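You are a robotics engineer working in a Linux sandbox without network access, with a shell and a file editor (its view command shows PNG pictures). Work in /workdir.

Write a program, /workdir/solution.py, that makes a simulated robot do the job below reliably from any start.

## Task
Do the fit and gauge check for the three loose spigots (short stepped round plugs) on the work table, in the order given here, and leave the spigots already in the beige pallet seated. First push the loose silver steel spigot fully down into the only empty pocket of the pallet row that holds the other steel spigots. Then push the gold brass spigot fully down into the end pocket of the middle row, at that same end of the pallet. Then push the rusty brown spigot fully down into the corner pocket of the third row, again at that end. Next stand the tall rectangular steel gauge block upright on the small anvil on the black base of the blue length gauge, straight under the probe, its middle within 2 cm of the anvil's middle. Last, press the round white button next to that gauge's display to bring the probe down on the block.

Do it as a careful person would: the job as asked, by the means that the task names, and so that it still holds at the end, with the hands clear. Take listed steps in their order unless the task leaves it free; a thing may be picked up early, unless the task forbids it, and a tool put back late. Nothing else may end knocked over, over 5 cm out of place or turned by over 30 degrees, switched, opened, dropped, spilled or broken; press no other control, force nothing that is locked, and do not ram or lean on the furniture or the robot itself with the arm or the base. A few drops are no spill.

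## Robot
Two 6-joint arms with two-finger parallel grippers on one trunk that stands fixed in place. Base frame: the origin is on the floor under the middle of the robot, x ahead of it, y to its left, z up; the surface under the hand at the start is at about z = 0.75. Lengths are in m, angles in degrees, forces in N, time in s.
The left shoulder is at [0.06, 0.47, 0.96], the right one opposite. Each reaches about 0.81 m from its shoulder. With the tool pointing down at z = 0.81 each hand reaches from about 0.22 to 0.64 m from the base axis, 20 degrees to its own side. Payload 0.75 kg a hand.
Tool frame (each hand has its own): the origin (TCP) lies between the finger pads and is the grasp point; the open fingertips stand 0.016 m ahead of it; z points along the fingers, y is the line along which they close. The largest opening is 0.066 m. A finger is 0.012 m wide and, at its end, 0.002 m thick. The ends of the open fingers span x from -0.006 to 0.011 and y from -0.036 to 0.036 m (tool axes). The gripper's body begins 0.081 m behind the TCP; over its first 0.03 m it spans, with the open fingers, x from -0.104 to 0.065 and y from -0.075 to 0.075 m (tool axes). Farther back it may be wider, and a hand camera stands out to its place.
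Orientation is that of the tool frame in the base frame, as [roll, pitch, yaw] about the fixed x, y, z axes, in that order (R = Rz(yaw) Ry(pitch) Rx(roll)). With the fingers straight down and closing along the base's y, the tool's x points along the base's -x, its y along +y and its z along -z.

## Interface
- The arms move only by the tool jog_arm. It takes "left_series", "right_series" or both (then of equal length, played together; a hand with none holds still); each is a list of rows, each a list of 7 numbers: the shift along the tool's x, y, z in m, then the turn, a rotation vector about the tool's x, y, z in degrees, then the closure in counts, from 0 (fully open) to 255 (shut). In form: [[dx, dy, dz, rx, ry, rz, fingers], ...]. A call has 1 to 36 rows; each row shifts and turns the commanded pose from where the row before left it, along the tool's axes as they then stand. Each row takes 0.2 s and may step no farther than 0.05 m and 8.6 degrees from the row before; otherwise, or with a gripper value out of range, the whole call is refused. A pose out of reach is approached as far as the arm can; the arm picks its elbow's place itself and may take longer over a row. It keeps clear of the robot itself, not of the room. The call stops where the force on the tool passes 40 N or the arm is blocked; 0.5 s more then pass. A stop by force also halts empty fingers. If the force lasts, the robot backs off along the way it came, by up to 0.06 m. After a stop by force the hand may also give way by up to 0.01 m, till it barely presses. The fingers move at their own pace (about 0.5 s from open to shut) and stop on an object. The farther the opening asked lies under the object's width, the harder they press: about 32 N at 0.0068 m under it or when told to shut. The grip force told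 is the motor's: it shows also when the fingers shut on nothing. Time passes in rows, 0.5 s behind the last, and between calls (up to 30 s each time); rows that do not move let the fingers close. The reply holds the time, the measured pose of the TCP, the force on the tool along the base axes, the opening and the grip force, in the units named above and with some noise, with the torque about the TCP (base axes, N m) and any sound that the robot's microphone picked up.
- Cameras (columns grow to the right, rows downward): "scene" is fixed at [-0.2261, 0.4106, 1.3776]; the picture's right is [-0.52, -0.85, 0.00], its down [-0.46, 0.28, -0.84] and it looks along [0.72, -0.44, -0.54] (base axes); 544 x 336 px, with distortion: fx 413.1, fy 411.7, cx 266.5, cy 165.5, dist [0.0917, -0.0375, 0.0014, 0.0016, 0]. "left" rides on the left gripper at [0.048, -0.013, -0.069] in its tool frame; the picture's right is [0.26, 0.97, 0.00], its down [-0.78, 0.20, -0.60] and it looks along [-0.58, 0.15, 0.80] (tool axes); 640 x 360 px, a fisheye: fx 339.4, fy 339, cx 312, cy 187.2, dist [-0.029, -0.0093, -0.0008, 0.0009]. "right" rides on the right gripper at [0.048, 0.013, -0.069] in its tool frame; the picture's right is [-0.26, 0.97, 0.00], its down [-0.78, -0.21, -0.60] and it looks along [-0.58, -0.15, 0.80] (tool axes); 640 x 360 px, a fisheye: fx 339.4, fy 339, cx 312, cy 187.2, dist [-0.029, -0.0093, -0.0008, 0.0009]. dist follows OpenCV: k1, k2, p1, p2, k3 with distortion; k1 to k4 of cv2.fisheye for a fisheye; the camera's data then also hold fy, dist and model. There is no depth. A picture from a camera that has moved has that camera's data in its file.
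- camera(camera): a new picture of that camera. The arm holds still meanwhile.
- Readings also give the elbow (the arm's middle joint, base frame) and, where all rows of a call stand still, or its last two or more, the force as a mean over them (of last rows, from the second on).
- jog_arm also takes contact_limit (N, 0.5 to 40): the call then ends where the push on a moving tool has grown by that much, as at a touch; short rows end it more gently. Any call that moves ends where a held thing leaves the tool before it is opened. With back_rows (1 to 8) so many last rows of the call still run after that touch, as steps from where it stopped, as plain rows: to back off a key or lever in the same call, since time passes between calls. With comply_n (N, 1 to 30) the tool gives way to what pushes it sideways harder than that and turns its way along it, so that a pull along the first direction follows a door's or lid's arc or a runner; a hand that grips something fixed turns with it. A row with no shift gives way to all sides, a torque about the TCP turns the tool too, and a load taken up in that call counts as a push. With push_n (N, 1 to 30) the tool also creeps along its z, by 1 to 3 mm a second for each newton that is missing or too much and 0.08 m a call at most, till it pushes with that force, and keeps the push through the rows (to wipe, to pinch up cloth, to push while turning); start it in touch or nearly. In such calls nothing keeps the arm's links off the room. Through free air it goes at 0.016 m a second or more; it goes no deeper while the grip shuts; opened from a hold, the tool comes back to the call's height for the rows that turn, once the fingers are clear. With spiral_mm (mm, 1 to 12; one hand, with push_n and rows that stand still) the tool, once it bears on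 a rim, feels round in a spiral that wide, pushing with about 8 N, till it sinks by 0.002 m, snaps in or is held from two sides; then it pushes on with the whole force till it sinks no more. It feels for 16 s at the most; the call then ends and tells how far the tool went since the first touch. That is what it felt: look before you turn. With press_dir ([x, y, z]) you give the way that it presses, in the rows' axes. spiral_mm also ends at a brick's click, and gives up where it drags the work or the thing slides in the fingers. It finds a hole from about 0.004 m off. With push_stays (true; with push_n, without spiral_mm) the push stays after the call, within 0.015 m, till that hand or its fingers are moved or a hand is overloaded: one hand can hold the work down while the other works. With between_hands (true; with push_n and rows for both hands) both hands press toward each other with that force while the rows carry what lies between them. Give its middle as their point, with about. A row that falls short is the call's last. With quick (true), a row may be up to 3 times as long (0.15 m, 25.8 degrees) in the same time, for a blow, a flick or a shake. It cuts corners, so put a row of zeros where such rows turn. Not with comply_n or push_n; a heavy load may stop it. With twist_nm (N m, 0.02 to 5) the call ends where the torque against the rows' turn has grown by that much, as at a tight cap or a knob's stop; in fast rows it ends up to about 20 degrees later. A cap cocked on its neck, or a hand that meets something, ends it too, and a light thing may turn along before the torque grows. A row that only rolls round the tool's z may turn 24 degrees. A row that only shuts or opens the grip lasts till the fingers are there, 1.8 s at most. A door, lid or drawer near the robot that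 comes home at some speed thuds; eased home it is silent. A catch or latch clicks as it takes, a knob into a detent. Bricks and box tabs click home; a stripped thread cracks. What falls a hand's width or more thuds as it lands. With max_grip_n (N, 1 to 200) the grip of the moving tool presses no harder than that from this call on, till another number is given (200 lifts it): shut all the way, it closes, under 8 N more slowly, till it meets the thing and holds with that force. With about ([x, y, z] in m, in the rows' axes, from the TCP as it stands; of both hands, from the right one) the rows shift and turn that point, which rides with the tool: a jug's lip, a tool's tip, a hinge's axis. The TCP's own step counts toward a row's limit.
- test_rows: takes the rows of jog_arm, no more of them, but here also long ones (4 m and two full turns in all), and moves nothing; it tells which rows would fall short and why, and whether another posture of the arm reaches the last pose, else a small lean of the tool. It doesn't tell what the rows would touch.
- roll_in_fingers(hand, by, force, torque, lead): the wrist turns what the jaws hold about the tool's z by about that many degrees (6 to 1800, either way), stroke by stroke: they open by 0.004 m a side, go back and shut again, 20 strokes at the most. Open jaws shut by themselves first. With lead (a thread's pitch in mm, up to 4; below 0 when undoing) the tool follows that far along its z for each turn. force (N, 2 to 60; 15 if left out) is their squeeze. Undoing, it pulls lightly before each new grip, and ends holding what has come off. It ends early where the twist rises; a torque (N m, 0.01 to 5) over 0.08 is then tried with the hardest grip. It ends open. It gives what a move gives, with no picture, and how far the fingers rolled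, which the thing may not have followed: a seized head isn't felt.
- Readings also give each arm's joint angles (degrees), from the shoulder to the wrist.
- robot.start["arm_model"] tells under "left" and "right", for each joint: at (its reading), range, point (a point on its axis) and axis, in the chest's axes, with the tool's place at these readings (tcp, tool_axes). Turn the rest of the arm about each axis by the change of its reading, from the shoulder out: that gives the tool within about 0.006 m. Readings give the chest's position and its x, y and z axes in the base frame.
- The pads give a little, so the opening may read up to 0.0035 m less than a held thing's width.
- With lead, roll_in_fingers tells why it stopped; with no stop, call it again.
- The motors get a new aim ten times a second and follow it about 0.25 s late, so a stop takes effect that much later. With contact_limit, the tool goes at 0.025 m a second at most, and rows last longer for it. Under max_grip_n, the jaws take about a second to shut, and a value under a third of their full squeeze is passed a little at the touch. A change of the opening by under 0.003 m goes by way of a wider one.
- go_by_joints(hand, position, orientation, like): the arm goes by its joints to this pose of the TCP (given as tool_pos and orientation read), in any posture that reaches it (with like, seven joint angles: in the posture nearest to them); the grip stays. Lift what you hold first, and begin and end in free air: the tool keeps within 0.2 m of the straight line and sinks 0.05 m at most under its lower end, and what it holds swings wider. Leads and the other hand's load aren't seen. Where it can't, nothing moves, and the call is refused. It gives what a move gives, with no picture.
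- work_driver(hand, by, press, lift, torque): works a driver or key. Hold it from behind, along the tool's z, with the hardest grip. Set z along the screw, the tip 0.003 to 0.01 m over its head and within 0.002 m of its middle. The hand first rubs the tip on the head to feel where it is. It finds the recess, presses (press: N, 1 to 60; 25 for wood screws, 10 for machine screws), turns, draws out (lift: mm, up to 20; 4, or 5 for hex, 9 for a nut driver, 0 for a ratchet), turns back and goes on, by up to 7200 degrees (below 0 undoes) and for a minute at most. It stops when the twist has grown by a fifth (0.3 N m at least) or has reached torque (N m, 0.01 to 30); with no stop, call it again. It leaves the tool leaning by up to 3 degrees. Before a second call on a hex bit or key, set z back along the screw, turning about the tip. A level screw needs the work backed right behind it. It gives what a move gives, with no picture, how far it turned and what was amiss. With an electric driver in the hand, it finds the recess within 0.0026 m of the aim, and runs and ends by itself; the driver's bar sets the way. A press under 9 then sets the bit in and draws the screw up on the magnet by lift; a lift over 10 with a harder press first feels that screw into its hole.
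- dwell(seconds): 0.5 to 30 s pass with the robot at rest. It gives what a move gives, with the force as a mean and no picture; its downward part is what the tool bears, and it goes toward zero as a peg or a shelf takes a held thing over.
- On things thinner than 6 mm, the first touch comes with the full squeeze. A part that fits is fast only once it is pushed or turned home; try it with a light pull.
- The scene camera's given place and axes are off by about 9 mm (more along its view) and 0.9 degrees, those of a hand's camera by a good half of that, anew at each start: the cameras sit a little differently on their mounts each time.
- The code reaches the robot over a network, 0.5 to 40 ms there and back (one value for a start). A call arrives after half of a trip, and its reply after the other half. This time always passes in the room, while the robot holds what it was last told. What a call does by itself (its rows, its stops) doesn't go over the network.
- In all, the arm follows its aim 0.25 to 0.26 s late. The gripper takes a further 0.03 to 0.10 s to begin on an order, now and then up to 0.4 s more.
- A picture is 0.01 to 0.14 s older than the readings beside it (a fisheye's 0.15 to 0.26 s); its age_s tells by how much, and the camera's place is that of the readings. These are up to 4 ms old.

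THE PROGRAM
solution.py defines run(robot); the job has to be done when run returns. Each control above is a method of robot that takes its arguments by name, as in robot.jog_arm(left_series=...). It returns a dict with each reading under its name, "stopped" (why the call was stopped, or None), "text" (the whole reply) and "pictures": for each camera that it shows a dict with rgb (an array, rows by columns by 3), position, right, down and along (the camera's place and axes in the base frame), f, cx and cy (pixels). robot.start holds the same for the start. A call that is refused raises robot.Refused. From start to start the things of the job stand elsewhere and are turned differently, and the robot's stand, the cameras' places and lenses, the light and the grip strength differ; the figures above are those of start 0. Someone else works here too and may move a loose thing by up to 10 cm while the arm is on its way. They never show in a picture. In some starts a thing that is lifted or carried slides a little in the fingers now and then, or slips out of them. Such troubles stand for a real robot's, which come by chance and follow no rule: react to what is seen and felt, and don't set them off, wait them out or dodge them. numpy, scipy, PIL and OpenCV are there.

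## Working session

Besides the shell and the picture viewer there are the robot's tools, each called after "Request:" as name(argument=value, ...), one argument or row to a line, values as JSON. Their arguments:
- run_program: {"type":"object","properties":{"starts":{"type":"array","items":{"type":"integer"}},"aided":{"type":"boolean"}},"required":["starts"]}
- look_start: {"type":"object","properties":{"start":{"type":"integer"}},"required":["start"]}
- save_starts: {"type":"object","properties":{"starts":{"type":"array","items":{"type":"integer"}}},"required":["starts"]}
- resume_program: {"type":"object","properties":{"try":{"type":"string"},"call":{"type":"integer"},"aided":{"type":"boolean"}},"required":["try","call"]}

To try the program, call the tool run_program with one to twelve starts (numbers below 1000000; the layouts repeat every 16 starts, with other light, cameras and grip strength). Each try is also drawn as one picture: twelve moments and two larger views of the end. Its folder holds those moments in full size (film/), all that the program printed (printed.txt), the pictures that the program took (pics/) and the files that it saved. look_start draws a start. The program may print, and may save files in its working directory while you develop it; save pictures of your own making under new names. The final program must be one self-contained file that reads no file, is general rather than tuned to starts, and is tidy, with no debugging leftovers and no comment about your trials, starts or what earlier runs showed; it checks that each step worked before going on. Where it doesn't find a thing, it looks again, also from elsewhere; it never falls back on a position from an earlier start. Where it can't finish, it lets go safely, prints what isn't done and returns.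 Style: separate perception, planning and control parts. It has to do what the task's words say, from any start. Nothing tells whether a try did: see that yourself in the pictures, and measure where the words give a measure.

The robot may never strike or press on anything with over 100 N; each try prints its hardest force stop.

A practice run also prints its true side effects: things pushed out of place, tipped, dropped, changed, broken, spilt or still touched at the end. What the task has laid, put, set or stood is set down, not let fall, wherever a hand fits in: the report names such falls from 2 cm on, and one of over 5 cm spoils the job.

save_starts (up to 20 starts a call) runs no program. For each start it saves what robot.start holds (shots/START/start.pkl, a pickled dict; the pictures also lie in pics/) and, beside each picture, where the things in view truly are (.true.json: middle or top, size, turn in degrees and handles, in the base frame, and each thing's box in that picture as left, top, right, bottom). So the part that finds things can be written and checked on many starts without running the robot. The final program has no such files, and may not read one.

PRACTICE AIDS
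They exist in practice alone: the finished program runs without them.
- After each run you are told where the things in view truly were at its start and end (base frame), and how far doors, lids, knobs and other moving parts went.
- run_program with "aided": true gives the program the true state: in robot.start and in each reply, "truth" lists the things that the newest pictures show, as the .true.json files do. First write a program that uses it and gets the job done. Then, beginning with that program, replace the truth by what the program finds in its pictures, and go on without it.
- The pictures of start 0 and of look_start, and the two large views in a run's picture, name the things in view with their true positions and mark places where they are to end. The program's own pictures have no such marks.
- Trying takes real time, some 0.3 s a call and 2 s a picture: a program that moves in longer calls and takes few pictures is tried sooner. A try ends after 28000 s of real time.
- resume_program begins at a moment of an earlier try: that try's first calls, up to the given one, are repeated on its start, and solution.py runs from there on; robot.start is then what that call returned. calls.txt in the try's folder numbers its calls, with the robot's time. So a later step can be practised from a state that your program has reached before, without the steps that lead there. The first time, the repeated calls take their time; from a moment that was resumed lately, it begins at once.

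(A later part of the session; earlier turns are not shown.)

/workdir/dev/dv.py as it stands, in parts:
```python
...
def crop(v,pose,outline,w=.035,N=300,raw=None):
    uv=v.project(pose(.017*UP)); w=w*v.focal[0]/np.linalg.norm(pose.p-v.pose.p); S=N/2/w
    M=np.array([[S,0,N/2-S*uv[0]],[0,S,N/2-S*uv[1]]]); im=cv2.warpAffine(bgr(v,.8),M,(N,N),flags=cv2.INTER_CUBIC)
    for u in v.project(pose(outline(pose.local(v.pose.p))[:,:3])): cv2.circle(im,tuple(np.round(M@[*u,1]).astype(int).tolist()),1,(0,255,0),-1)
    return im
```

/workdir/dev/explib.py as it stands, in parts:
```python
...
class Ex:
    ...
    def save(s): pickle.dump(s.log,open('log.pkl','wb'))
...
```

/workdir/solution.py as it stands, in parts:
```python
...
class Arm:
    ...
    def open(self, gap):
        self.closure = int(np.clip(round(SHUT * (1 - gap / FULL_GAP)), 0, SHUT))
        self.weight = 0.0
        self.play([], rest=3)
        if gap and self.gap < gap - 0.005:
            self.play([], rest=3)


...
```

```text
truly, at the end (base frame, m): steel spigot middle [0.284, -0.115, 0.783], turned 103.0 degrees; fifth front pallet pocket top [0.285, -0.116, 0.767], turned -90.0 degrees; brass spigot middle [0.354, -0.114, 0.783], turned 122.0 degrees; fifth middle pallet pocket top [0.353, -0.116, 0.767], turned -90.0 degrees; rusty spigot middle [0.448, -0.116, 0.783], turned 159.0 degrees; fifth back pallet pocket top [0.447, -0.116, 0.767], turned -90.0 degrees; gauge block middle [0.646, -0.284, 0.81], turned -13.0 degrees; gauge anvil top [0.65, -0.285, 0.785], turned -90.0 degrees; white measure button middle [0.556, -0.32, 0.776], slid to -0.0 (shut 0.0, open 0.004); green wheel button middle [0.565, -0.445, 0.814], slid to -0.0 (shut 0.0, open 0.004); red stop button middle [0.565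, -0.5, 0.814], slid to -0.0 (shut 0.0, open 0.004); blue cycle button middle [0.565, -0.555, 0.814], slid to -0.0 (shut 0.0, open 0.004); steel spigot middle [0.285, 0.172, 0.783], turned -90.0 degrees; hatch switch middle [0.565, -0.625, 0.822], turned to 0.0 degrees (shut 0.0, open 90.0)
truly, parts that move: white measure button slides from 0 (shut) to 4 (open) mm: -0 at the start, -0 to 4 on the way, -0 at the end; gauge probe slides from 0 (shut) to 110 (open) mm: 0 at the start, 0 to 43.6 on the way, 0 at the end; green wheel button slides from 0 (shut) to 4 (open) mm: -0 at the start, -0 to -0 on the way, -0 at the end; red stop button slides from 0 (shut) to 4 (open) mm: -0 at the start, -0 to -0 on the way, -0 at the end; blue cycle button slides from 0 (shut) to 4 (open) mm: -0 at the start, -0 to -0 on the way, -0 at the end; hatch switch turns from 0 (shut) to 90 (open) degrees: 0 at the start, 0 to 0 on the way, 0 at the end; yellow reset button slides from 0 (shut) to 4 (open) mm: -0 at the start, -0 to -0 on the way, -0 at the end; second table drawer slides from 0 (shut) to 340 (open) mm: 0 at the start, 0 to 0 on the way, 0 at the end
Setback: the steel spigot has moved.
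Setback: the brass spigot has moved.
Setback: the rusty spigot has moved.
The job is done.

start 212: the program ran to its end; ended at 337 s after 152 calls; force stops 0; side effects: none; picture: runs/022_start212/film.png
truly, at the start (base frame, m): steel spigot middle [0.351, -0.204, 0.765], turned 164.0 degrees; fifth front pallet pocket top [0.285, -0.024, 0.767], turned -90.0 degrees; brass spigot middle [0.295, -0.119, 0.765], turned 26.0 degrees; fifth middle pallet pocket top [0.353, -0.024, 0.767], turned -90.0 degrees; rusty spigot middle [0.277, -0.245, 0.765], turned -119.0 degrees; fifth back pallet pocket top [0.447, -0.024, 0.767], turned -90.0 degrees; gauge block middle [0.306, -0.325, 0.775], turned -152.0 degrees; gauge anvil top [0.65, -0.285, 0.785], turned -90.0 degrees; white measure button middle [0.556, -0.32, 0.776], slid to -0.0 (shut 0.0, open 0.004); steel spigot middle [0.285, 0.048, 0.783], turned -90.0 degrees; steel spigot middle [0.285, 0.12, 0.783], turned -90.0 degrees; parts pallet middle [0.385, 0.12, 0.765], turned -90.0 degrees; steel spigot middle [0.285, 0.192, 0.783], turned -90.0 degrees; steel spigot middle [0.285, 0.264, 0.783], turned -90.0 degrees; gauge probe middle [0.65, -0.285, 0.975], slid to 0.0 (shut 0.0, open 0.11); green wheel button middle [0.565, -0.445, 0.814], slid to -0.0 (shut 0.0, open 0.004)
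truly, at the end (base frame, m): steel spigot middle [0.286, -0.021, 0.783], turned 162.0 degrees; fifth front pallet pocket top [0.285, -0.024, 0.767], turned -90.0 degrees; brass spigot middle [0.352, -0.024, 0.783], turned 26.0 degrees; fifth middle pallet pocket top [0.353, -0.024, 0.767], turned -90.0 degrees; rusty spigot middle [0.449, -0.022, 0.783], turned -149.0 degrees; fifth back pallet pocket top [0.447, -0.024, 0.767], turned -90.0 degrees; gauge block middle [0.65, -0.284, 0.81], turned -12.0 degrees; gauge anvil top [0.65, -0.285, 0.785], turned -90.0 degrees; white measure button middle [0.556, -0.32, 0.776], slid to -0.0 (shut 0.0, open 0.004); steel spigot middle [0.285, 0.264, 0.783], turned -90.0 degrees; green wheel button middle [0.565, -0.445, 0.814], slid to -0.0 (shut 0.0, open 0.004); red stop button middle [0.565, -0.5, 0.814], slid to -0.0 (shut 0.0, open 0.004); blue cycle button middle [0.565, -0.555, 0.814], slid to -0.0 (shut 0.0, open 0.004); steel spigot middle [0.285, 0.192, 0.783], turned -90.0 degrees; hatch switch middle [0.565, -0.625, 0.822], turned to 0.0 degrees (shut 0.0, open 90.0); gauge probe middle [0.65, -0.285, 0.975], slid to 0.0 (shut 0.0, open 0.11)
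truly, parts that move: white measure button slides from 0 (shut) to 4 (open) mm: -0 at the start, -0 to 2.9 on the way, -0 at the end; gauge probe slides from 0 (shut) to 110 (open) mm: 0 at the start, 0 to 37.3 on the way, 0 at the end; green wheel button slides from 0 (shut) to 4 (open) mm: -0 at the start, -0 to -0 on the way, -0 at the end; red stop button slides from 0 (shut) to 4 (open) mm: -0 at the start, -0 to -0 on the way, -0 at the end; blue cycle button slides from 0 (shut) to 4 (open) mm: -0 at the start, -0 to -0 on the way, -0 at the end; hatch switch turns from 0 (shut) to 90 (open) degrees: 0 at the start, 0 to 0 on the way, 0 at the end; second table drawer slides from 0 (shut) to 340 (open) mm: 0 at the start, 0 to 0 on the way, 0 at the end; third table drawer slides from 0 (shut) to 340 (open) mm: 0 at the start, 0 to 0 on the way, 0 at the end
The job is done.

start 213: the program ran to its end; ended at 257 s after 141 calls; force stops 0; side effects: none; picture: runs/022_start213/film.png
truly, at the start (base frame, m): steel spigot middle [0.442, -0.316, 0.765], turned 64.0 degrees; fifth front pallet pocket top [0.277, -0.165, 0.767], turned -91.0 degrees; brass spigot middle [0.321, -0.319, 0.765], turned 70.0 degrees; fifth middle pallet pocket top [0.345, -0.167, 0.767], turned -91.0 degrees; rusty spigot middle [0.29, -0.434, 0.765], turned -176.0 degrees; fifth back pallet pocket top [0.439, -0.169, 0.767], turned -91.0 degrees; gauge block middle [0.47, -0.392, 0.775], turned 153.0 degrees; gauge anvil top [0.65, -0.285, 0.785], turned -90.0 degrees; white measure button middle [0.556, -0.32, 0.776], slid to -0.0 (shut 0.0, open 0.004); green wheel button middle [0.565, -0.445, 0.814], slid to -0.0 (shut 0.0, open 0.004);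 red stop button middle [0.565, -0.5, 0.814], slid to -0.0 (shut 0.0, open 0.004); blue cycle button middle [0.565, -0.555, 0.814], slid to -0.0 (shut 0.0, open 0.004); gauge probe middle [0.65, -0.285, 0.975], slid to 0.0 (shut 0.0, open 0.11); hatch switch middle [0.565, -0.625, 0.822], turned to 0.0 degrees (shut 0.0, open 90.0); yellow reset button middle [0.624, -0.555, 0.814], slid to -0.0 (shut 0.0, open 0.004); first table drawer middle [0.37, 0.516, 0.63], slid to 0.0 (shut 0.0, open 0.34)
truly, at the end (base frame, m): steel spigot middle [0.276, -0.165, 0.783], turned 56.0 degrees; fifth front pallet pocket top [0.277, -0.165, 0.767], turned -91.0 degrees; brass spigot middle [0.345, -0.167, 0.783], turned 75.0 degrees; fifth middle pallet pocket top [0.345, -0.167, 0.767], turned -91.0 degrees; rusty spigot middle [0.441, -0.168, 0.783], turned -170.0 degrees; fifth back pallet pocket top [0.439, -0.169, 0.767], turned -91.0 degrees; gauge block middle [0.649, -0.286, 0.81], turned 167.0 degrees; gauge anvil top [0.65, -0.285, 0.785], turned -90.0 degrees; white measure button middle [0.556, -0.32, 0.776], slid to -0.0 (shut 0.0, open 0.004); green wheel button middle [0.565, -0.445, 0.814], slid to -0.0 (shut 0.0, open 0.004); red stop button middle [0.565, -0.5, 0.814], slid to -0.0 (shut 0.0, open 0.004); blue cycle button middle [0.565, -0.555, 0.814], slid to -0.0 (shut 0.0, open 0.004); hatch switch middle [0.565, -0.625, 0.822], turned to 0.0 degrees (shut 0.0, open 90.0); gauge probe middle [0.65, -0.285, 0.975], slid to 0.0 (shut 0.0, open 0.11)
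truly, parts that move: white measure button slides from 0 (shut) to 4 (open) mm: -0 at the start, -0 to 3.4 on the way, -0 at the end; green wheel button slides from 0 (shut) to 4 (open) mm: -0 at the start, -0 to -0 on the way, -0 at the end; red stop button slides from 0 (shut) to 4 (open) mm: -0 at the start, -0 to -0 on the way, -0 at the end; blue cycle button slides from 0 (shut) to 4 (open) mm: -0 at the start, -0 to -0 on the way, -0 at the end; gauge probe slides from 0 (shut) to 110 (open) mm: 0 at the start, 0 to 38.7 on the way, 0 at the end; hatch switch turns from 0 (shut) to 90 (open) degrees: 0 at the start, 0 to 0 on the way, 0 at the end; yellow reset button slides from 0 (shut) to 4 (open) mm: -0 at the start, -0 to -0 on the way, -0 at the end; first table drawer slides from 0 (shut) to 340 (open) mm: 0 at the start, 0 to 0 on the way, 0 at the end
The job is done.

start 214: the program ran to its end; ended at 578 s after 230 calls; force stops 0; side effects: none; picture: runs/022_start214/film.png
truly, at the start (base frame, m): steel spigot middle [0.477, -0.063, 0.765], turned -87.0 degrees; fifth front pallet pocket top [0.335, 0.071, 0.767], turned -90.0 degrees; brass spigot middle [0.387, -0.093, 0.765], turned 9.0 degrees; fifth middle pallet pocket top [0.403, 0.071, 0.767], turned -90.0 degrees; rusty spigot middle [0.318, -0.126, 0.765], turned -173.0 degrees; fifth back pallet pocket top [0.497, 0.071, 0.767], turned -90.0 degrees; gauge block middle [0.445, -0.249, 0.775], turned -116.0 degrees; gauge anvil top [0.7, -0.185, 0.785], turned -90.0 degrees; white measure button middle [0.606, -0.22, 0.776], slid to -0.0 (shut 0.0, open 0.004); steel spigot middle [0.335, 0.143, 0.783], turned -90.0 degrees; steel spigot middle [0.335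, 0.215, 0.783], turned -90.0 degrees; steel spigot middle [0.335, 0.287, 0.783], turned -90.0 degrees; parts pallet middle [0.435, 0.215, 0.765], turned -90.0 degrees; gauge probe middle [0.7, -0.185, 0.975], slid to 0.0 (shut 0.0, open 0.11); steel spigot middle [0.335, 0.359, 0.783], turned -90.0 degrees; green wheel button middle [0.615, -0.345, 0.814], slid to -0.0 (shut 0.0, open 0.004)
truly, at the end (base frame, m): steel spigot middle [0.337, 0.072, 0.783], turned -80.0 degrees; fifth front pallet pocket top [0.335, 0.071, 0.767], turned -90.0 degrees; brass spigot middle [0.402, 0.072, 0.783], turned 36.0 degrees; fifth middle pallet pocket top [0.403, 0.071, 0.767], turned -90.0 degrees; rusty spigot middle [0.5, 0.068, 0.783], turned -155.0 degrees; fifth back pallet pocket top [0.497, 0.071, 0.767], turned -90.0 degrees; gauge block middle [0.698, -0.185, 0.81], turned -86.0 degrees; gauge anvil top [0.7, -0.185, 0.785], turned -90.0 degrees; white measure button middle [0.606, -0.22, 0.776], slid to -0.0 (shut 0.0, open 0.004); steel spigot middle [0.335, 0.287, 0.783], turned -90.0 degrees; steel spigot middle [0.335, 0.215, 0.783], turned -90.0 degrees; hatch switch middle [0.615, -0.525, 0.822], turned to 0.0 degrees (shut 0.0, open 90.0); blue cycle button middle [0.615, -0.455, 0.814], slid to -0.0 (shut 0.0, open 0.004); red stop button middle [0.615, -0.4, 0.814], slid to -0.0 (shut 0.0, open 0.004)
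truly, parts that move: white measure button slides from 0 (shut) to 4 (open) mm: -0 at the start, -0 to 4 on the way, -0 at the end; gauge probe slides from 0 (shut) to 110 (open) mm: 0 at the start, 0 to 49.1 on the way, 0 at the end; green wheel button slides from 0 (shut) to 4 (open) mm: -0 at the start, -0 to -0 on the way, -0 at the end; red stop button slides from 0 (shut) to 4 (open) mm: -0 at the start, -0 to -0 on the way, -0 at the end; hatch switch turns from 0 (shut) to 90 (open) degrees: 0 at the start, 0 to 0 on the way, 0 at the end; blue cycle button slides from 0 (shut) to 4 (open) mm: -0 at the start, -0 to -0 on the way, -0 at the end; second table drawer slides from 0 (shut) to 340 (open) mm: 0 at the start, 0 to 0 on the way, 0 at the end; third table drawer slides from 0 (shut) to 340 (open) mm: 0 at the start, 0 to 0 on the way, 0 at the end
Setback: the gauge block isn't where it was.
The job is done.

start 215: the program ran to its end; ended at 370 s after 163 calls; force stops 0; side effects: none; picture: runs/022_start215/film.png
truly, at the start (base frame, m): steel spigot middle [0.383, -0.138, 0.765], turned 65.0 degrees; fifth front pallet pocket top [0.285, -0.011, 0.767], turned -90.0 degrees; brass spigot middle [0.306, -0.112, 0.765], turned -91.0 degrees; fifth middle pallet pocket top [0.353, -0.011, 0.767], turned -90.0 degrees; rusty spigot middle [0.257, -0.185, 0.765], turned 60.0 degrees; fifth back pallet pocket top [0.447, -0.011, 0.767], turned -90.0 degrees; gauge block middle [0.296, -0.319, 0.775], turned -128.0 degrees; gauge anvil top [0.65, -0.285, 0.785], turned -90.0 degrees; white measure button middle [0.556, -0.32, 0.776], slid to -0.0 (shut 0.0, open 0.004); steel spigot middle [0.285, 0.061, 0.783],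 turned -90.0 degrees; steel spigot middle [0.285, 0.133, 0.783], turned -90.0 degrees; parts pallet middle [0.385, 0.133, 0.765], turned -90.0 degrees; steel spigot middle [0.285, 0.205, 0.783], turned -90.0 degrees; gauge probe middle [0.65, -0.285, 0.975], slid to 0.0 (shut 0.0, open 0.11); steel spigot middle [0.285, 0.277, 0.783], turned -90.0 degrees; second table drawer middle [0.37, 0.073, 0.63], slid to 0.0 (shut 0.0, open 0.34)
truly, at the end (base frame, m): steel spigot middle [0.286, -0.008, 0.783], turned 73.0 degrees; fifth front pallet pocket top [0.285, -0.011, 0.767], turned -90.0 degrees; brass spigot middle [0.353, -0.012, 0.783], turned -89.0 degrees; fifth middle pallet pocket top [0.353, -0.011, 0.767], turned -90.0 degrees; rusty spigot middle [0.449, -0.008, 0.783], turned -6.0 degrees; fifth back pallet pocket top [0.447, -0.011, 0.767], turned -90.0 degrees; gauge block middle [0.647, -0.285, 0.81], turned -12.0 degrees; gauge anvil top [0.65, -0.285, 0.785], turned -90.0 degrees; white measure button middle [0.556, -0.32, 0.776], slid to -0.0 (shut 0.0, open 0.004); steel spigot middle [0.285, 0.277, 0.783], turned -90.0 degrees; steel spigot middle [0.285, 0.205, 0.783], turned -90.0 degrees; green wheel button middle [0.565, -0.445, 0.814], slid to -0.0 (shut 0.0, open 0.004); red stop button middle [0.565, -0.5, 0.814], slid to -0.0 (shut 0.0, open 0.004); blue cycle button middle [0.565, -0.555, 0.814], slid to -0.0 (shut 0.0, open 0.004); hatch switch middle [0.565, -0.625, 0.822], turned to 0.0 degrees (shut 0.0, open 90.0)
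truly, parts that move: white measure button slides from 0 (shut) to 4 (open) mm: -0 at the start, -0 to 4 on the way, -0 at the end; gauge probe slides from 0 (shut) to 110 (open) mm: 0 at the start, 0 to 41.9 on the way, 0 at the end; second table drawer slides from 0 (shut) to 340 (open) mm: 0 at the start, 0 to 0 on the way, 0 at the end; green wheel button slides from 0 (shut) to 4 (open) mm: -0 at the start, -0 to -0 on the way, -0 at the end; red stop button slides from 0 (shut) to 4 (open) mm: -0 at the start, -0 to -0 on the way, -0 at the end; blue cycle button slides from 0 (shut) to 4 (open) mm: -0 at the start, -0 to -0 on the way, -0 at the end; hatch switch turns from 0 (shut) to 90 (open) degrees: 0 at the start, 0 to 0 on the way, 0 at the end; third table drawer slides from 0 (shut) to 340 (open) mm: 0 at the start, 0 to 0 on the way, 0 at the end
The job is done.

start 216: the program ran to its end; ended at 505 s after 201 calls; force stops 0; side effects: none; picture: runs/022_start216/film.png
truly, at the start (base frame, m): steel spigot middle [0.418, -0.129, 0.765], turned -130.0 degrees; fifth front pallet pocket top [0.332, -0.01, 0.767], turned -90.0 degrees; brass spigot middle [0.333, -0.099, 0.765], turned -83.0 degrees; fifth middle pallet pocket top [0.4, -0.011, 0.767], turned -90.0 degrees; rusty spigot middle [0.328, -0.206, 0.765], turned 161.0 degrees; fifth back pallet pocket top [0.494, -0.012, 0.767], turned -90.0 degrees; gauge block middle [0.449, -0.206, 0.775], turned -37.0 degrees; gauge anvil top [0.7, -0.135, 0.785], turned -90.0 degrees; white measure button middle [0.606, -0.17, 0.776], slid to -0.0 (shut 0.0, open 0.004); steel spigot middle [0.333, 0.061, 0.783], turned -90.0 degrees; steel spigot middle [0.334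, 0.133, 0.783], turned -90.0 degrees; steel spigot middle [0.334, 0.205, 0.783], turned -90.0 degrees; parts pallet middle [0.433, 0.133, 0.765], turned -90.0 degrees; steel spigot middle [0.335, 0.276, 0.783], turned -90.0 degrees; green wheel button middle [0.615, -0.295, 0.814], slid to -0.0 (shut 0.0, open 0.004); red stop button middle [0.615, -0.35, 0.814], slid to -0.0 (shut 0.0, open 0.004)
truly, at the end (base frame, m): steel spigot middle [0.331, -0.011, 0.783], turned -133.0 degrees; fifth front pallet pocket top [0.332, -0.01, 0.767], turned -91.0 degrees; brass spigot middle [0.4, -0.011, 0.783], turned -92.0 degrees; fifth middle pallet pocket top [0.4, -0.011, 0.767], turned -91.0 degrees; rusty spigot middle [0.495, -0.009, 0.783], turned 118.0 degrees; fifth back pallet pocket top [0.494, -0.012, 0.767], turned -91.0 degrees; gauge block middle [0.699, -0.13, 0.81], turned 16.0 degrees; gauge anvil top [0.7, -0.135, 0.785], turned -90.0 degrees; white measure button middle [0.606, -0.17, 0.776], slid to -0.0 (shut 0.0, open 0.004); steel spigot middle [0.334, 0.205, 0.783], turned -90.0 degrees
truly, parts that move: white measure button slides from 0 (shut) to 4 (open) mm: -0 at the start, -0 to 4 on the way, -0 at the end; green wheel button slides from 0 (shut) to 4 (open) mm: -0 at the start, -0 to -0 on the way, -0 at the end; red stop button slides from 0 (shut) to 4 (open) mm: -0 at the start, -0 to -0 on the way, -0 at the end; gauge probe slides from 0 (shut) to 110 (open) mm: 0 at the start, 0 to 47.7 on the way, 0 at the end; blue cycle button slides from 0 (shut) to 4 (open) mm: -0 at the start, -0 to -0 on the way, -0 at the end; hatch switch turns from 0 (shut) to 90 (open) degrees: 0 at the start, 0 to 0 on the way, 0 at the end; chuck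 switch turns from 0 (shut) to 90 (open) degrees: 0 at the start, 0 to 0 on the way, 0 at the end; second table drawer slides from 0 (shut) to 340 (open) mm: 0 at the start, 0 to 0 on the way, 0 at the end
Setback: the rusty spigot has moved.
The job is done.

start 217: the program ran to its end; ended at 241 s after 137 calls; force stops 0; side effects: none; picture: runs/022_start217/film.png
truly, at the start (base frame, m): steel spigot middle [0.44, 0.299, 0.765], turned 3.0 degrees; fifth front pallet pocket top [0.335, 0.43, 0.767], turned -90.0 degrees; brass spigot middle [0.369, 0.271, 0.765], turned 146.0 degrees; fifth middle pallet pocket top [0.403, 0.43, 0.767], turned -90.0 degrees; rusty spigot middle [0.336, 0.131, 0.765], turned -90.0 degrees; fifth back pallet pocket top [0.497, 0.43, 0.767], turned -90.0 degrees; gauge block middle [0.517, 0.143, 0.775], turned -20.0 degrees; gauge anvil top [0.7, 0.265, 0.785], turned -90.0 degrees; white measure button middle [0.606, 0.23, 0.776], slid to -0.0 (shut 0.0, open 0.004); steel spigot middle [0.335, 0.502, 0.783], turned -90.0 degrees; steel spigot middle [0.335, 0.574, 0.783], turned -90.0 degrees; blue cycle button middle [0.615, -0.005, 0.814], slid to -0.0 (shut 0.0, open 0.004); red stop button middle [0.615, 0.05, 0.814], slid to -0.0 (shut 0.0, open 0.004); hatch switch middle [0.615, -0.075, 0.822], turned to 0.0 degrees (shut 0.0, open 90.0); green wheel button middle [0.615, 0.105, 0.814], slid to -0.0 (shut 0.0, open 0.004); parts pallet middle [0.435, 0.574, 0.765], turned -90.0 degrees
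truly, at the end (base frame, m): steel spigot middle [0.337, 0.43, 0.783], turned 7.0 degrees; fifth front pallet pocket top [0.335, 0.43, 0.767], turned -90.0 degrees; brass spigot middle [0.403, 0.429, 0.783], turned 149.0 degrees; fifth middle pallet pocket top [0.403, 0.43, 0.767], turned -90.0 degrees; rusty spigot middle [0.5, 0.43, 0.783], turned -85.0 degrees; fifth back pallet pocket top [0.497, 0.43, 0.767], turned -90.0 degrees; gauge block middle [0.702, 0.262, 0.81], turned 2.0 degrees; gauge anvil top [0.7, 0.265, 0.785], turned -90.0 degrees; white measure button middle [0.606, 0.23, 0.776], slid to -0.0 (shut 0.0, open 0.004); vice jaw middle [0.289, -0.44, 0.82], slid to 0.0 (shut 0.0, open 0.08); vice screw bar middle [0.215, -0.44, 0.796], turned to 0.0 degrees (shut 0.0, open 200.0); steel spigot middle [0.335, 0.502, 0.783], turned -90.0 degrees; steel spigot middle [0.335, 0.574, 0.783], turned -90.0 degrees; steel spigot middle [0.335, 0.646, 0.783], turned -90.0 degrees; parts pallet middle [0.435, 0.574, 0.765], turned -90.0 degrees; steel spigot middle [0.335, 0.718, 0.783], turned -90.0 degrees
truly, parts that move: white measure button slides from 0 (shut) to 4 (open) mm: -0 at the start, -0 to 4 on the way, -0 at the end; blue cycle button slides from 0 (shut) to 4 (open) mm: -0 at the start, -0 to -0 on the way, -0 at the end; red stop button slides from 0 (shut) to 4 (open) mm: -0 at the start, -0 to -0 on the way, -0 at the end; hatch switch turns from 0 (shut) to 90 (open) degrees: 0 at the start, 0 to 0 on the way, 0 at the end; green wheel button slides from 0 (shut) to 4 (open) mm: -0 at the start, -0 to -0 on the way, -0 at the end; vice jaw slides from 0 (shut) to 80 (open) mm: 0 at the start, 0 to 0 on the way, 0 at the end; vice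 screw bar turns from 0 (shut) to 200 (open) degrees: 0 at the start, 0 to 0 on the way, 0 at the end; yellow reset button slides from 0 (shut) to 4 (open) mm: -0 at the start, -0 to -0 on the way, -0 at the end
The job is done.

start 218: the program ran to its end; ended at 405 s after 166 calls; force stops 0; side effects: none; picture: runs/022_start218/film.png
truly, at the start (base frame, m): steel spigot middle [0.37, -0.259, 0.765], turned -48.0 degrees; fifth front pallet pocket top [0.285, -0.114, 0.767], turned -90.0 degrees; brass spigot middle [0.276, -0.275, 0.765], turned 179.0 degrees; fifth middle pallet pocket top [0.353, -0.114, 0.767], turned -90.0 degrees; rusty spigot middle [0.283, -0.382, 0.765], turned 45.0 degrees; fifth back pallet pocket top [0.447, -0.114, 0.767], turned -90.0 degrees; gauge block middle [0.46, -0.249, 0.775], turned -16.0 degrees; gauge anvil top [0.65, -0.285, 0.785], turned -90.0 degrees; white measure button middle [0.556, -0.32, 0.776], slid to -0.0 (shut 0.0, open 0.004); steel spigot middle [0.285, -0.042, 0.783], turned -90.0 degrees; steel spigot middle [0.285, 0.03, 0.783], turned -90.0 degrees; steel spigot middle [0.285, 0.102, 0.783], turned -90.0 degrees; parts pallet middle [0.385, 0.03, 0.765], turned -90.0 degrees; steel spigot middle [0.285, 0.174, 0.783], turned -90.0 degrees; green wheel button middle [0.565, -0.445, 0.814], slid to -0.0 (shut 0.0, open 0.004); gauge probe middle [0.65, -0.285, 0.975], slid to 0.0 (shut 0.0, open 0.11)
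truly, at the end (base frame, m): steel spigot middle [0.286, -0.113, 0.783], turned -49.0 degrees; fifth front pallet pocket top [0.285, -0.114, 0.767], turned -90.0 degrees; brass spigot middle [0.355, -0.112, 0.783], turned 175.0 degrees; fifth middle pallet pocket top [0.353, -0.114, 0.767], turned -90.0 degrees; rusty spigot middle [0.448, -0.113, 0.783], turned 41.0 degrees; fifth back pallet pocket top [0.447, -0.114, 0.767], turned -90.0 degrees; gauge block middle [0.648, -0.284, 0.81], turned -12.0 degrees; gauge anvil top [0.65, -0.285, 0.785], turned -90.0 degrees; white measure button middle [0.556, -0.32, 0.776], slid to -0.0 (shut 0.0, open 0.004); green wheel button middle [0.565, -0.445, 0.814], slid to -0.0 (shut 0.0, open 0.004); red stop button middle [0.565, -0.5, 0.814], slid to -0.0 (shut 0.0, open 0.004); blue cycle button middle [0.565, -0.555, 0.814], slid to -0.0 (shut 0.0, open 0.004); steel spigot middle [0.285, 0.174, 0.783], turned -90.0 degrees; hatch switch middle [0.565, -0.625, 0.822], turned to 0.0 degrees (shut 0.0, open 90.0)
truly, parts that move: white measure button slides from 0 (shut) to 4 (open) mm: -0 at the start, -0 to 4 on the way, -0 at the end; green wheel button slides from 0 (shut) to 4 (open) mm: -0 at the start, -0 to -0 on the way, -0 at the end; gauge probe slides from 0 (shut) to 110 (open) mm: 0 at the start, 0 to 50.7 on the way, 0 at the end; red stop button slides from 0 (shut) to 4 (open) mm: -0 at the start, -0 to -0 on the way, -0 at the end; blue cycle button slides from 0 (shut) to 4 (open) mm: -0 at the start, -0 to -0 on the way, -0 at the end; third table drawer slides from 0 (shut) to 340 (open) mm: 0 at the start, 0 to 0 on the way, 0 at the end; hatch switch turns from 0 (shut) to 90 (open) degrees: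 0 at the start, 0 to 0 on the way, 0 at the end; second table drawer slides from 0 (shut) to 340 (open) mm: 0 at the start, 0 to 0 on the way, 0 at the end
The job is done.

start 219: the program ran to its end; ended at 303 s after 144 calls; force stops 0; side effects: none; picture: runs/022_start219/film.png
truly, at the start (base frame, m): steel spigot middle [0.464, 0.14, 0.765], turned -110.0 degrees; fifth front pallet pocket top [0.335, 0.323, 0.767], turned -90.0 degrees; brass spigot middle [0.302, 0.172, 0.765], turned 11.0 degrees; fifth middle pallet pocket top [0.403, 0.323, 0.767], turned -90.0 degrees; rusty spigot middle [0.312, 0.046, 0.765], turned 8.0 degrees; fifth back pallet pocket top [0.497, 0.323, 0.767], turned -90.0 degrees; gauge block middle [0.4, 0.178, 0.775], turned -153.0 degrees; gauge anvil top [0.7, 0.165, 0.785], turned -90.0 degrees; white measure button middle [0.606, 0.13, 0.776], slid to -0.0 (shut 0.0, open 0.004); steel spigot middle [0.335, 0.395, 0.783], turned -90.0 degrees; steel spigot middle [0.335, 0.467, 0.783], turned -90.0 degrees; red stop button middle [0.615, -0.05, 0.814], slid to -0.0 (shut 0.0, open 0.004); green wheel button middle [0.615, 0.005, 0.814], slid to -0.0 (shut 0.0, open 0.004); blue cycle button middle [0.615, -0.105, 0.814], slid to -0.0 (shut 0.0, open 0.004); parts pallet middle [0.435, 0.467, 0.765], turned -90.0 degrees; steel spigot middle [0.335, 0.539, 0.783], turned -90.0 degrees
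truly, at the end (base frame, m): steel spigot middle [0.338, 0.321, 0.783], turned -112.0 degrees; fifth front pallet pocket top [0.335, 0.323, 0.767], turned -90.0 degrees; brass spigot middle [0.405, 0.322, 0.783], turned 15.0 degrees; fifth middle pallet pocket top [0.403, 0.323, 0.767], turned -90.0 degrees; rusty spigot middle [0.499, 0.322, 0.783], turned 9.0 degrees; fifth back pallet pocket top [0.497, 0.323, 0.767], turned -90.0 degrees; gauge block middle [0.696, 0.162, 0.81], turned 174.0 degrees; gauge anvil top [0.7, 0.165, 0.785], turned -90.0 degrees; white measure button middle [0.606, 0.13, 0.776], slid to -0.0 (shut 0.0, open 0.004); vice jaw middle [0.289, -0.54, 0.82], slid to 0.0 (shut 0.0, open 0.08); vice screw bar middle [0.215, -0.54, 0.796], turned to 0.0 degrees (shut 0.0, open 200.0); steel spigot middle [0.335, 0.467, 0.783], turned -90.0 degrees; steel spigot middle [0.335, 0.539, 0.783], turned -90.0 degrees; steel spigot middle [0.335, 0.395, 0.783], turned -90.0 degrees; steel spigot middle [0.335, 0.611, 0.783], turned -90.0 degrees; parts pallet middle [0.435, 0.467, 0.765], turned -90.0 degrees
truly, parts that move: white measure button slides from 0 (shut) to 4 (open) mm: -0 at the start, -0 to 4 on the way, -0 at the end; red stop button slides from 0 (shut) to 4 (open) mm: -0 at the start, -0 to -0 on the way, -0 at the end; green wheel button slides from 0 (shut) to 4 (open) mm: -0 at the start, -0 to -0 on the way, -0 at the end; blue cycle button slides from 0 (shut) to 4 (open) mm: -0 at the start, -0 to -0 on the way, -0 at the end; vice jaw slides from 0 (shut) to 80 (open) mm: 0 at the start, 0 to 0 on the way, 0 at the end; vice screw bar turns from 0 (shut) to 200 (open) degrees: 0 at the start, 0 to 0 on the way, 0 at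 the end; gauge probe slides from 0 (shut) to 110 (open) mm: 0 at the start, 0 to 48 on the way, 0 at the end; yellow reset button slides from 0 (shut) to 4 (open) mm: -0 at the start, -0 to -0 on the way, -0 at the end
The job is done.
```

View /workdir/runs/022_start217/film.png

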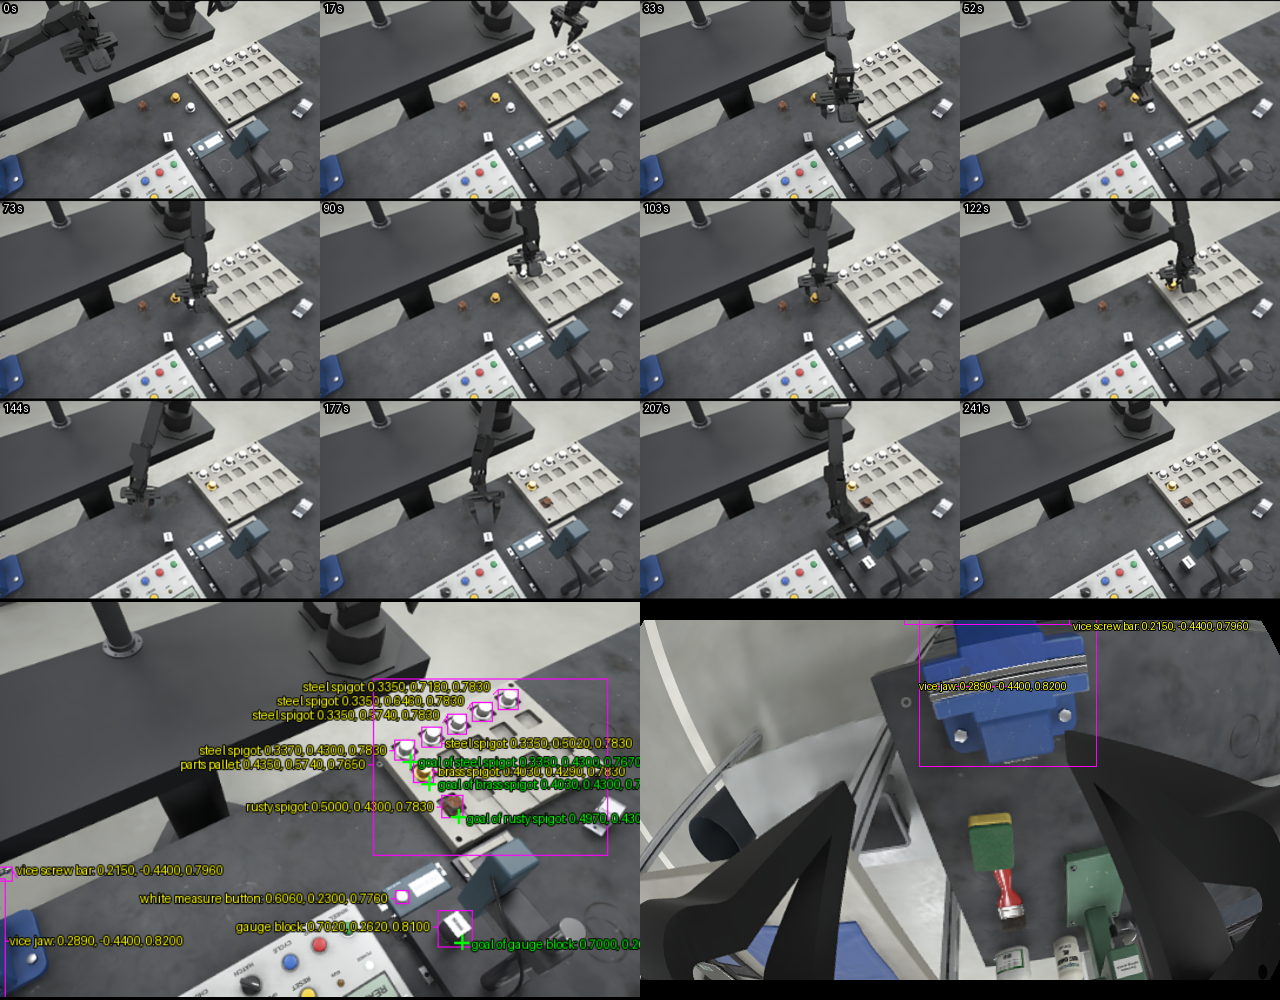

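View /workdir/runs/022_start214/film.png

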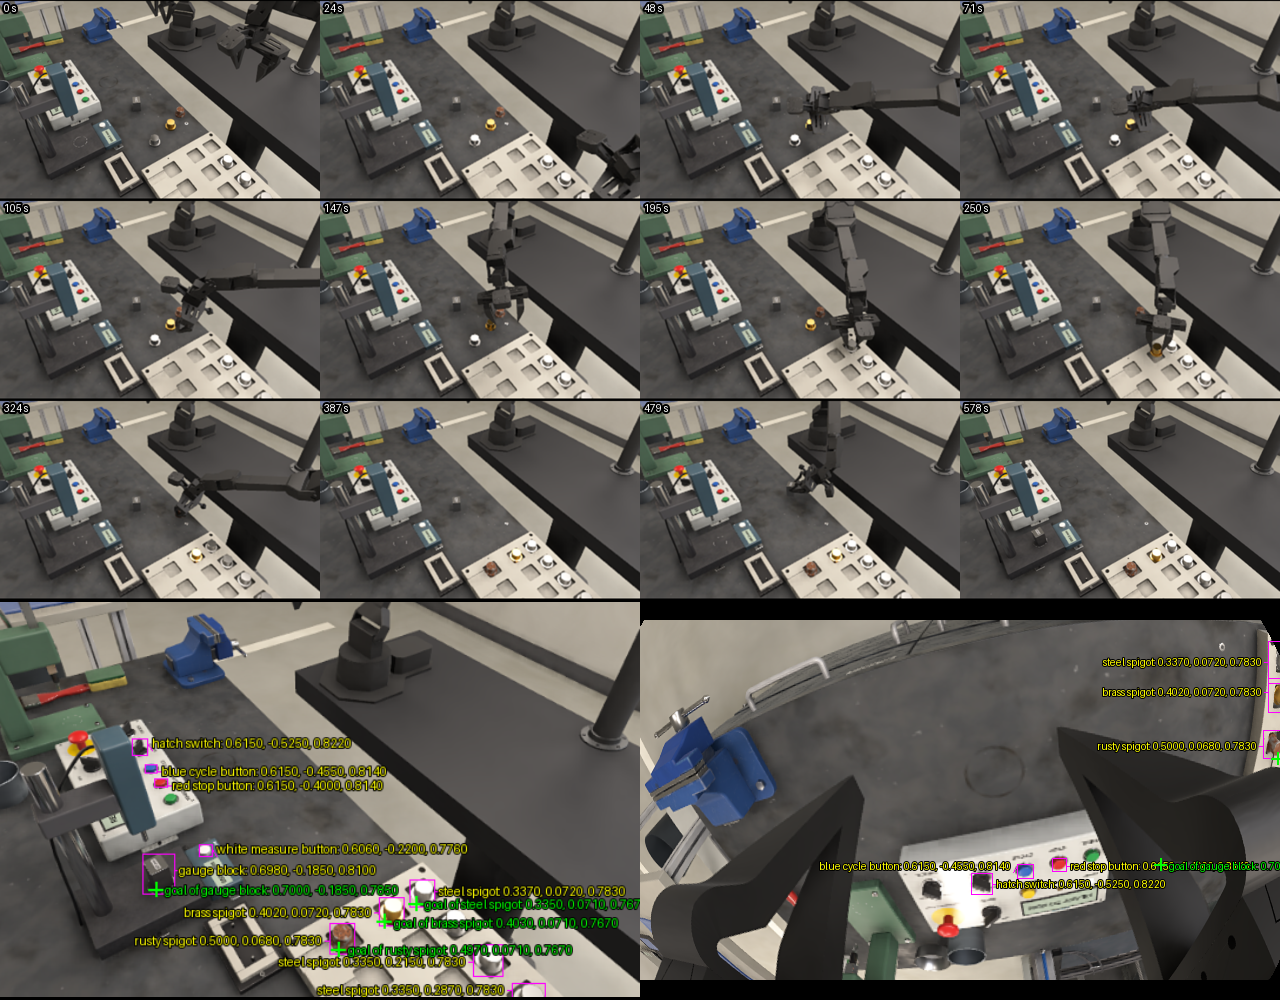

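```bash
cd /workdir && for s in 208 209 210 211 212 213 214 215 216 217 218 219; do echo "== $s: $(ls runs/022_start$s/pics/*.png | wc -l) pics; last: $(ls runs/022_start$s/pics/*.png | tail -3 | xargs -n1 basename | tr '\n' ' ')"; done; ls runs/022_start217; tail -15 runs/022_start217/calls.txt | cut -c1-220; grep -il thud runs/022_*/calls.txt
```

```text
== 208: 65 pics; last: 217_left.png 220_left.png 230_left.png 
== 209: 53 pics; last: 179_right.png 181_right.png 190_right.png 
== 210: 56 pics; last: 207_right.png 210_right.png 217_right.png 
== 211: 55 pics; last: 185_right.png 188_right.png 196_right.png 
== 212: 51 pics; last: 170_right.png 173_right.png 181_right.png 
== 213: 50 pics; last: 158_right.png 162_right.png 169_right.png 
== 214: 68 pics; last: 251_right.png 255_right.png 263_right.png 
== 215: 55 pics; last: 181_right.png 184_right.png 194_right.png 
== 216: 61 pics; last: 226_right.png 230_right.png 236_right.png 
== 217: 50 pics; last: 156_left.png 158_left.png 165_left.png 
== 218: 55 pics; last: 186_right.png 189_right.png 197_right.png 
== 219: 49 pics; last: 156_left.png 161_left.png 169_left.png 
calls.txt
film
film.png
pics
printed.txt
solution.py
123 216.2 s jog_arm
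124 218.7 s jog_arm
125 218.7 s camera
126 220.5 s jog_arm
127 222.6 s jog_arm
128 222.7 s camera
129 225.0 s jog_arm
130 225.1 s camera
131 226.5 s jog_arm
132 228.5 s jog_arm
133 231.0 s jog_arm
134 232.6 s jog_arm
135 234.7 s jog_arm
136 234.8 s camera
137 241.0 s jog_arm
```

```bash
cd /workdir && python - <<'E'
import glob
from PIL import Image, ImageDraw
W,H=480,270
m=Image.new('RGB',(W*3,H*4))
for i,s in enumerate(range(208,220)):
    f=sorted(glob.glob(f'runs/022_start{s}/pics/*.png'))[-1]
    im=Image.open(f).convert('RGB').crop((160,60,480,240)).resize((W,H),Image.LANCZOS)
    ImageDraw.Draw(im).text((4,4),str(s),fill=(255,255,0))
    m.paste(im,((i%3)*W,(i//3)*H))
m.save('v/final_displays.png')
E
cmp solution.py runs/022_start217/solution.py && echo same; grep -n -E "^\s*#" solution.py | head -40; grep -n -E "^(import|from) " solution.py; for s in 210 211 214 216; do echo == $s; cat runs/022_start$s/printed.txt; done
```

```text
same
20:# ======================================================================================
21:# Geometry
22:# ======================================================================================
29:# Every thing's own frame has its origin at its foot. The pallet's and the gauge's x axes
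30:# point from their front to their back; the gauge's origin lies under the anvil.
245:# ======================================================================================
246:# Perception
247:# ======================================================================================
248:# An outline is an array with one row for each edge point: its place (3), its tangent (3)
249:# and its polarity: +1 where the side left of the tangent is the brighter one, -1 where
250:# it is the darker one, 0 where either may be.
764:# ======================================================================================
765:# Estimation
766:# ======================================================================================
996:# ======================================================================================
997:# Planning
998:# ======================================================================================
1003:# A goal is a pose in a fixture's frame, its depth under the rim of a pocket if it lies in one,
1004:# and the height over it at which a part is carried in.
1440:# ======================================================================================
1441:# Control
1442:# ======================================================================================
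1618:    # ---- Moving about
1660:    # ---- Looking
1789:    # ---- Picking and placing
1958:    # ---- Setbacks
2008:    # ---- The job
11:import contextlib
12:import functools
13:import itertools
14:from collections import namedtuple
16:import cv2
17:import numpy as np
18:from scipy.spatial.transform import Rotation
== 210
Setback: the brass spigot has moved.
Setback: the brass spigot has moved.
The job is done.
== 211
Setback: the steel spigot has moved.
Setback: the brass spigot has moved.
Setback: the rusty spigot has moved.
The job is done.
== 214
Setback: the gauge block isn't where it was.
The job is done.
== 216
Setback: the rusty spigot has moved.
The job is done.
```

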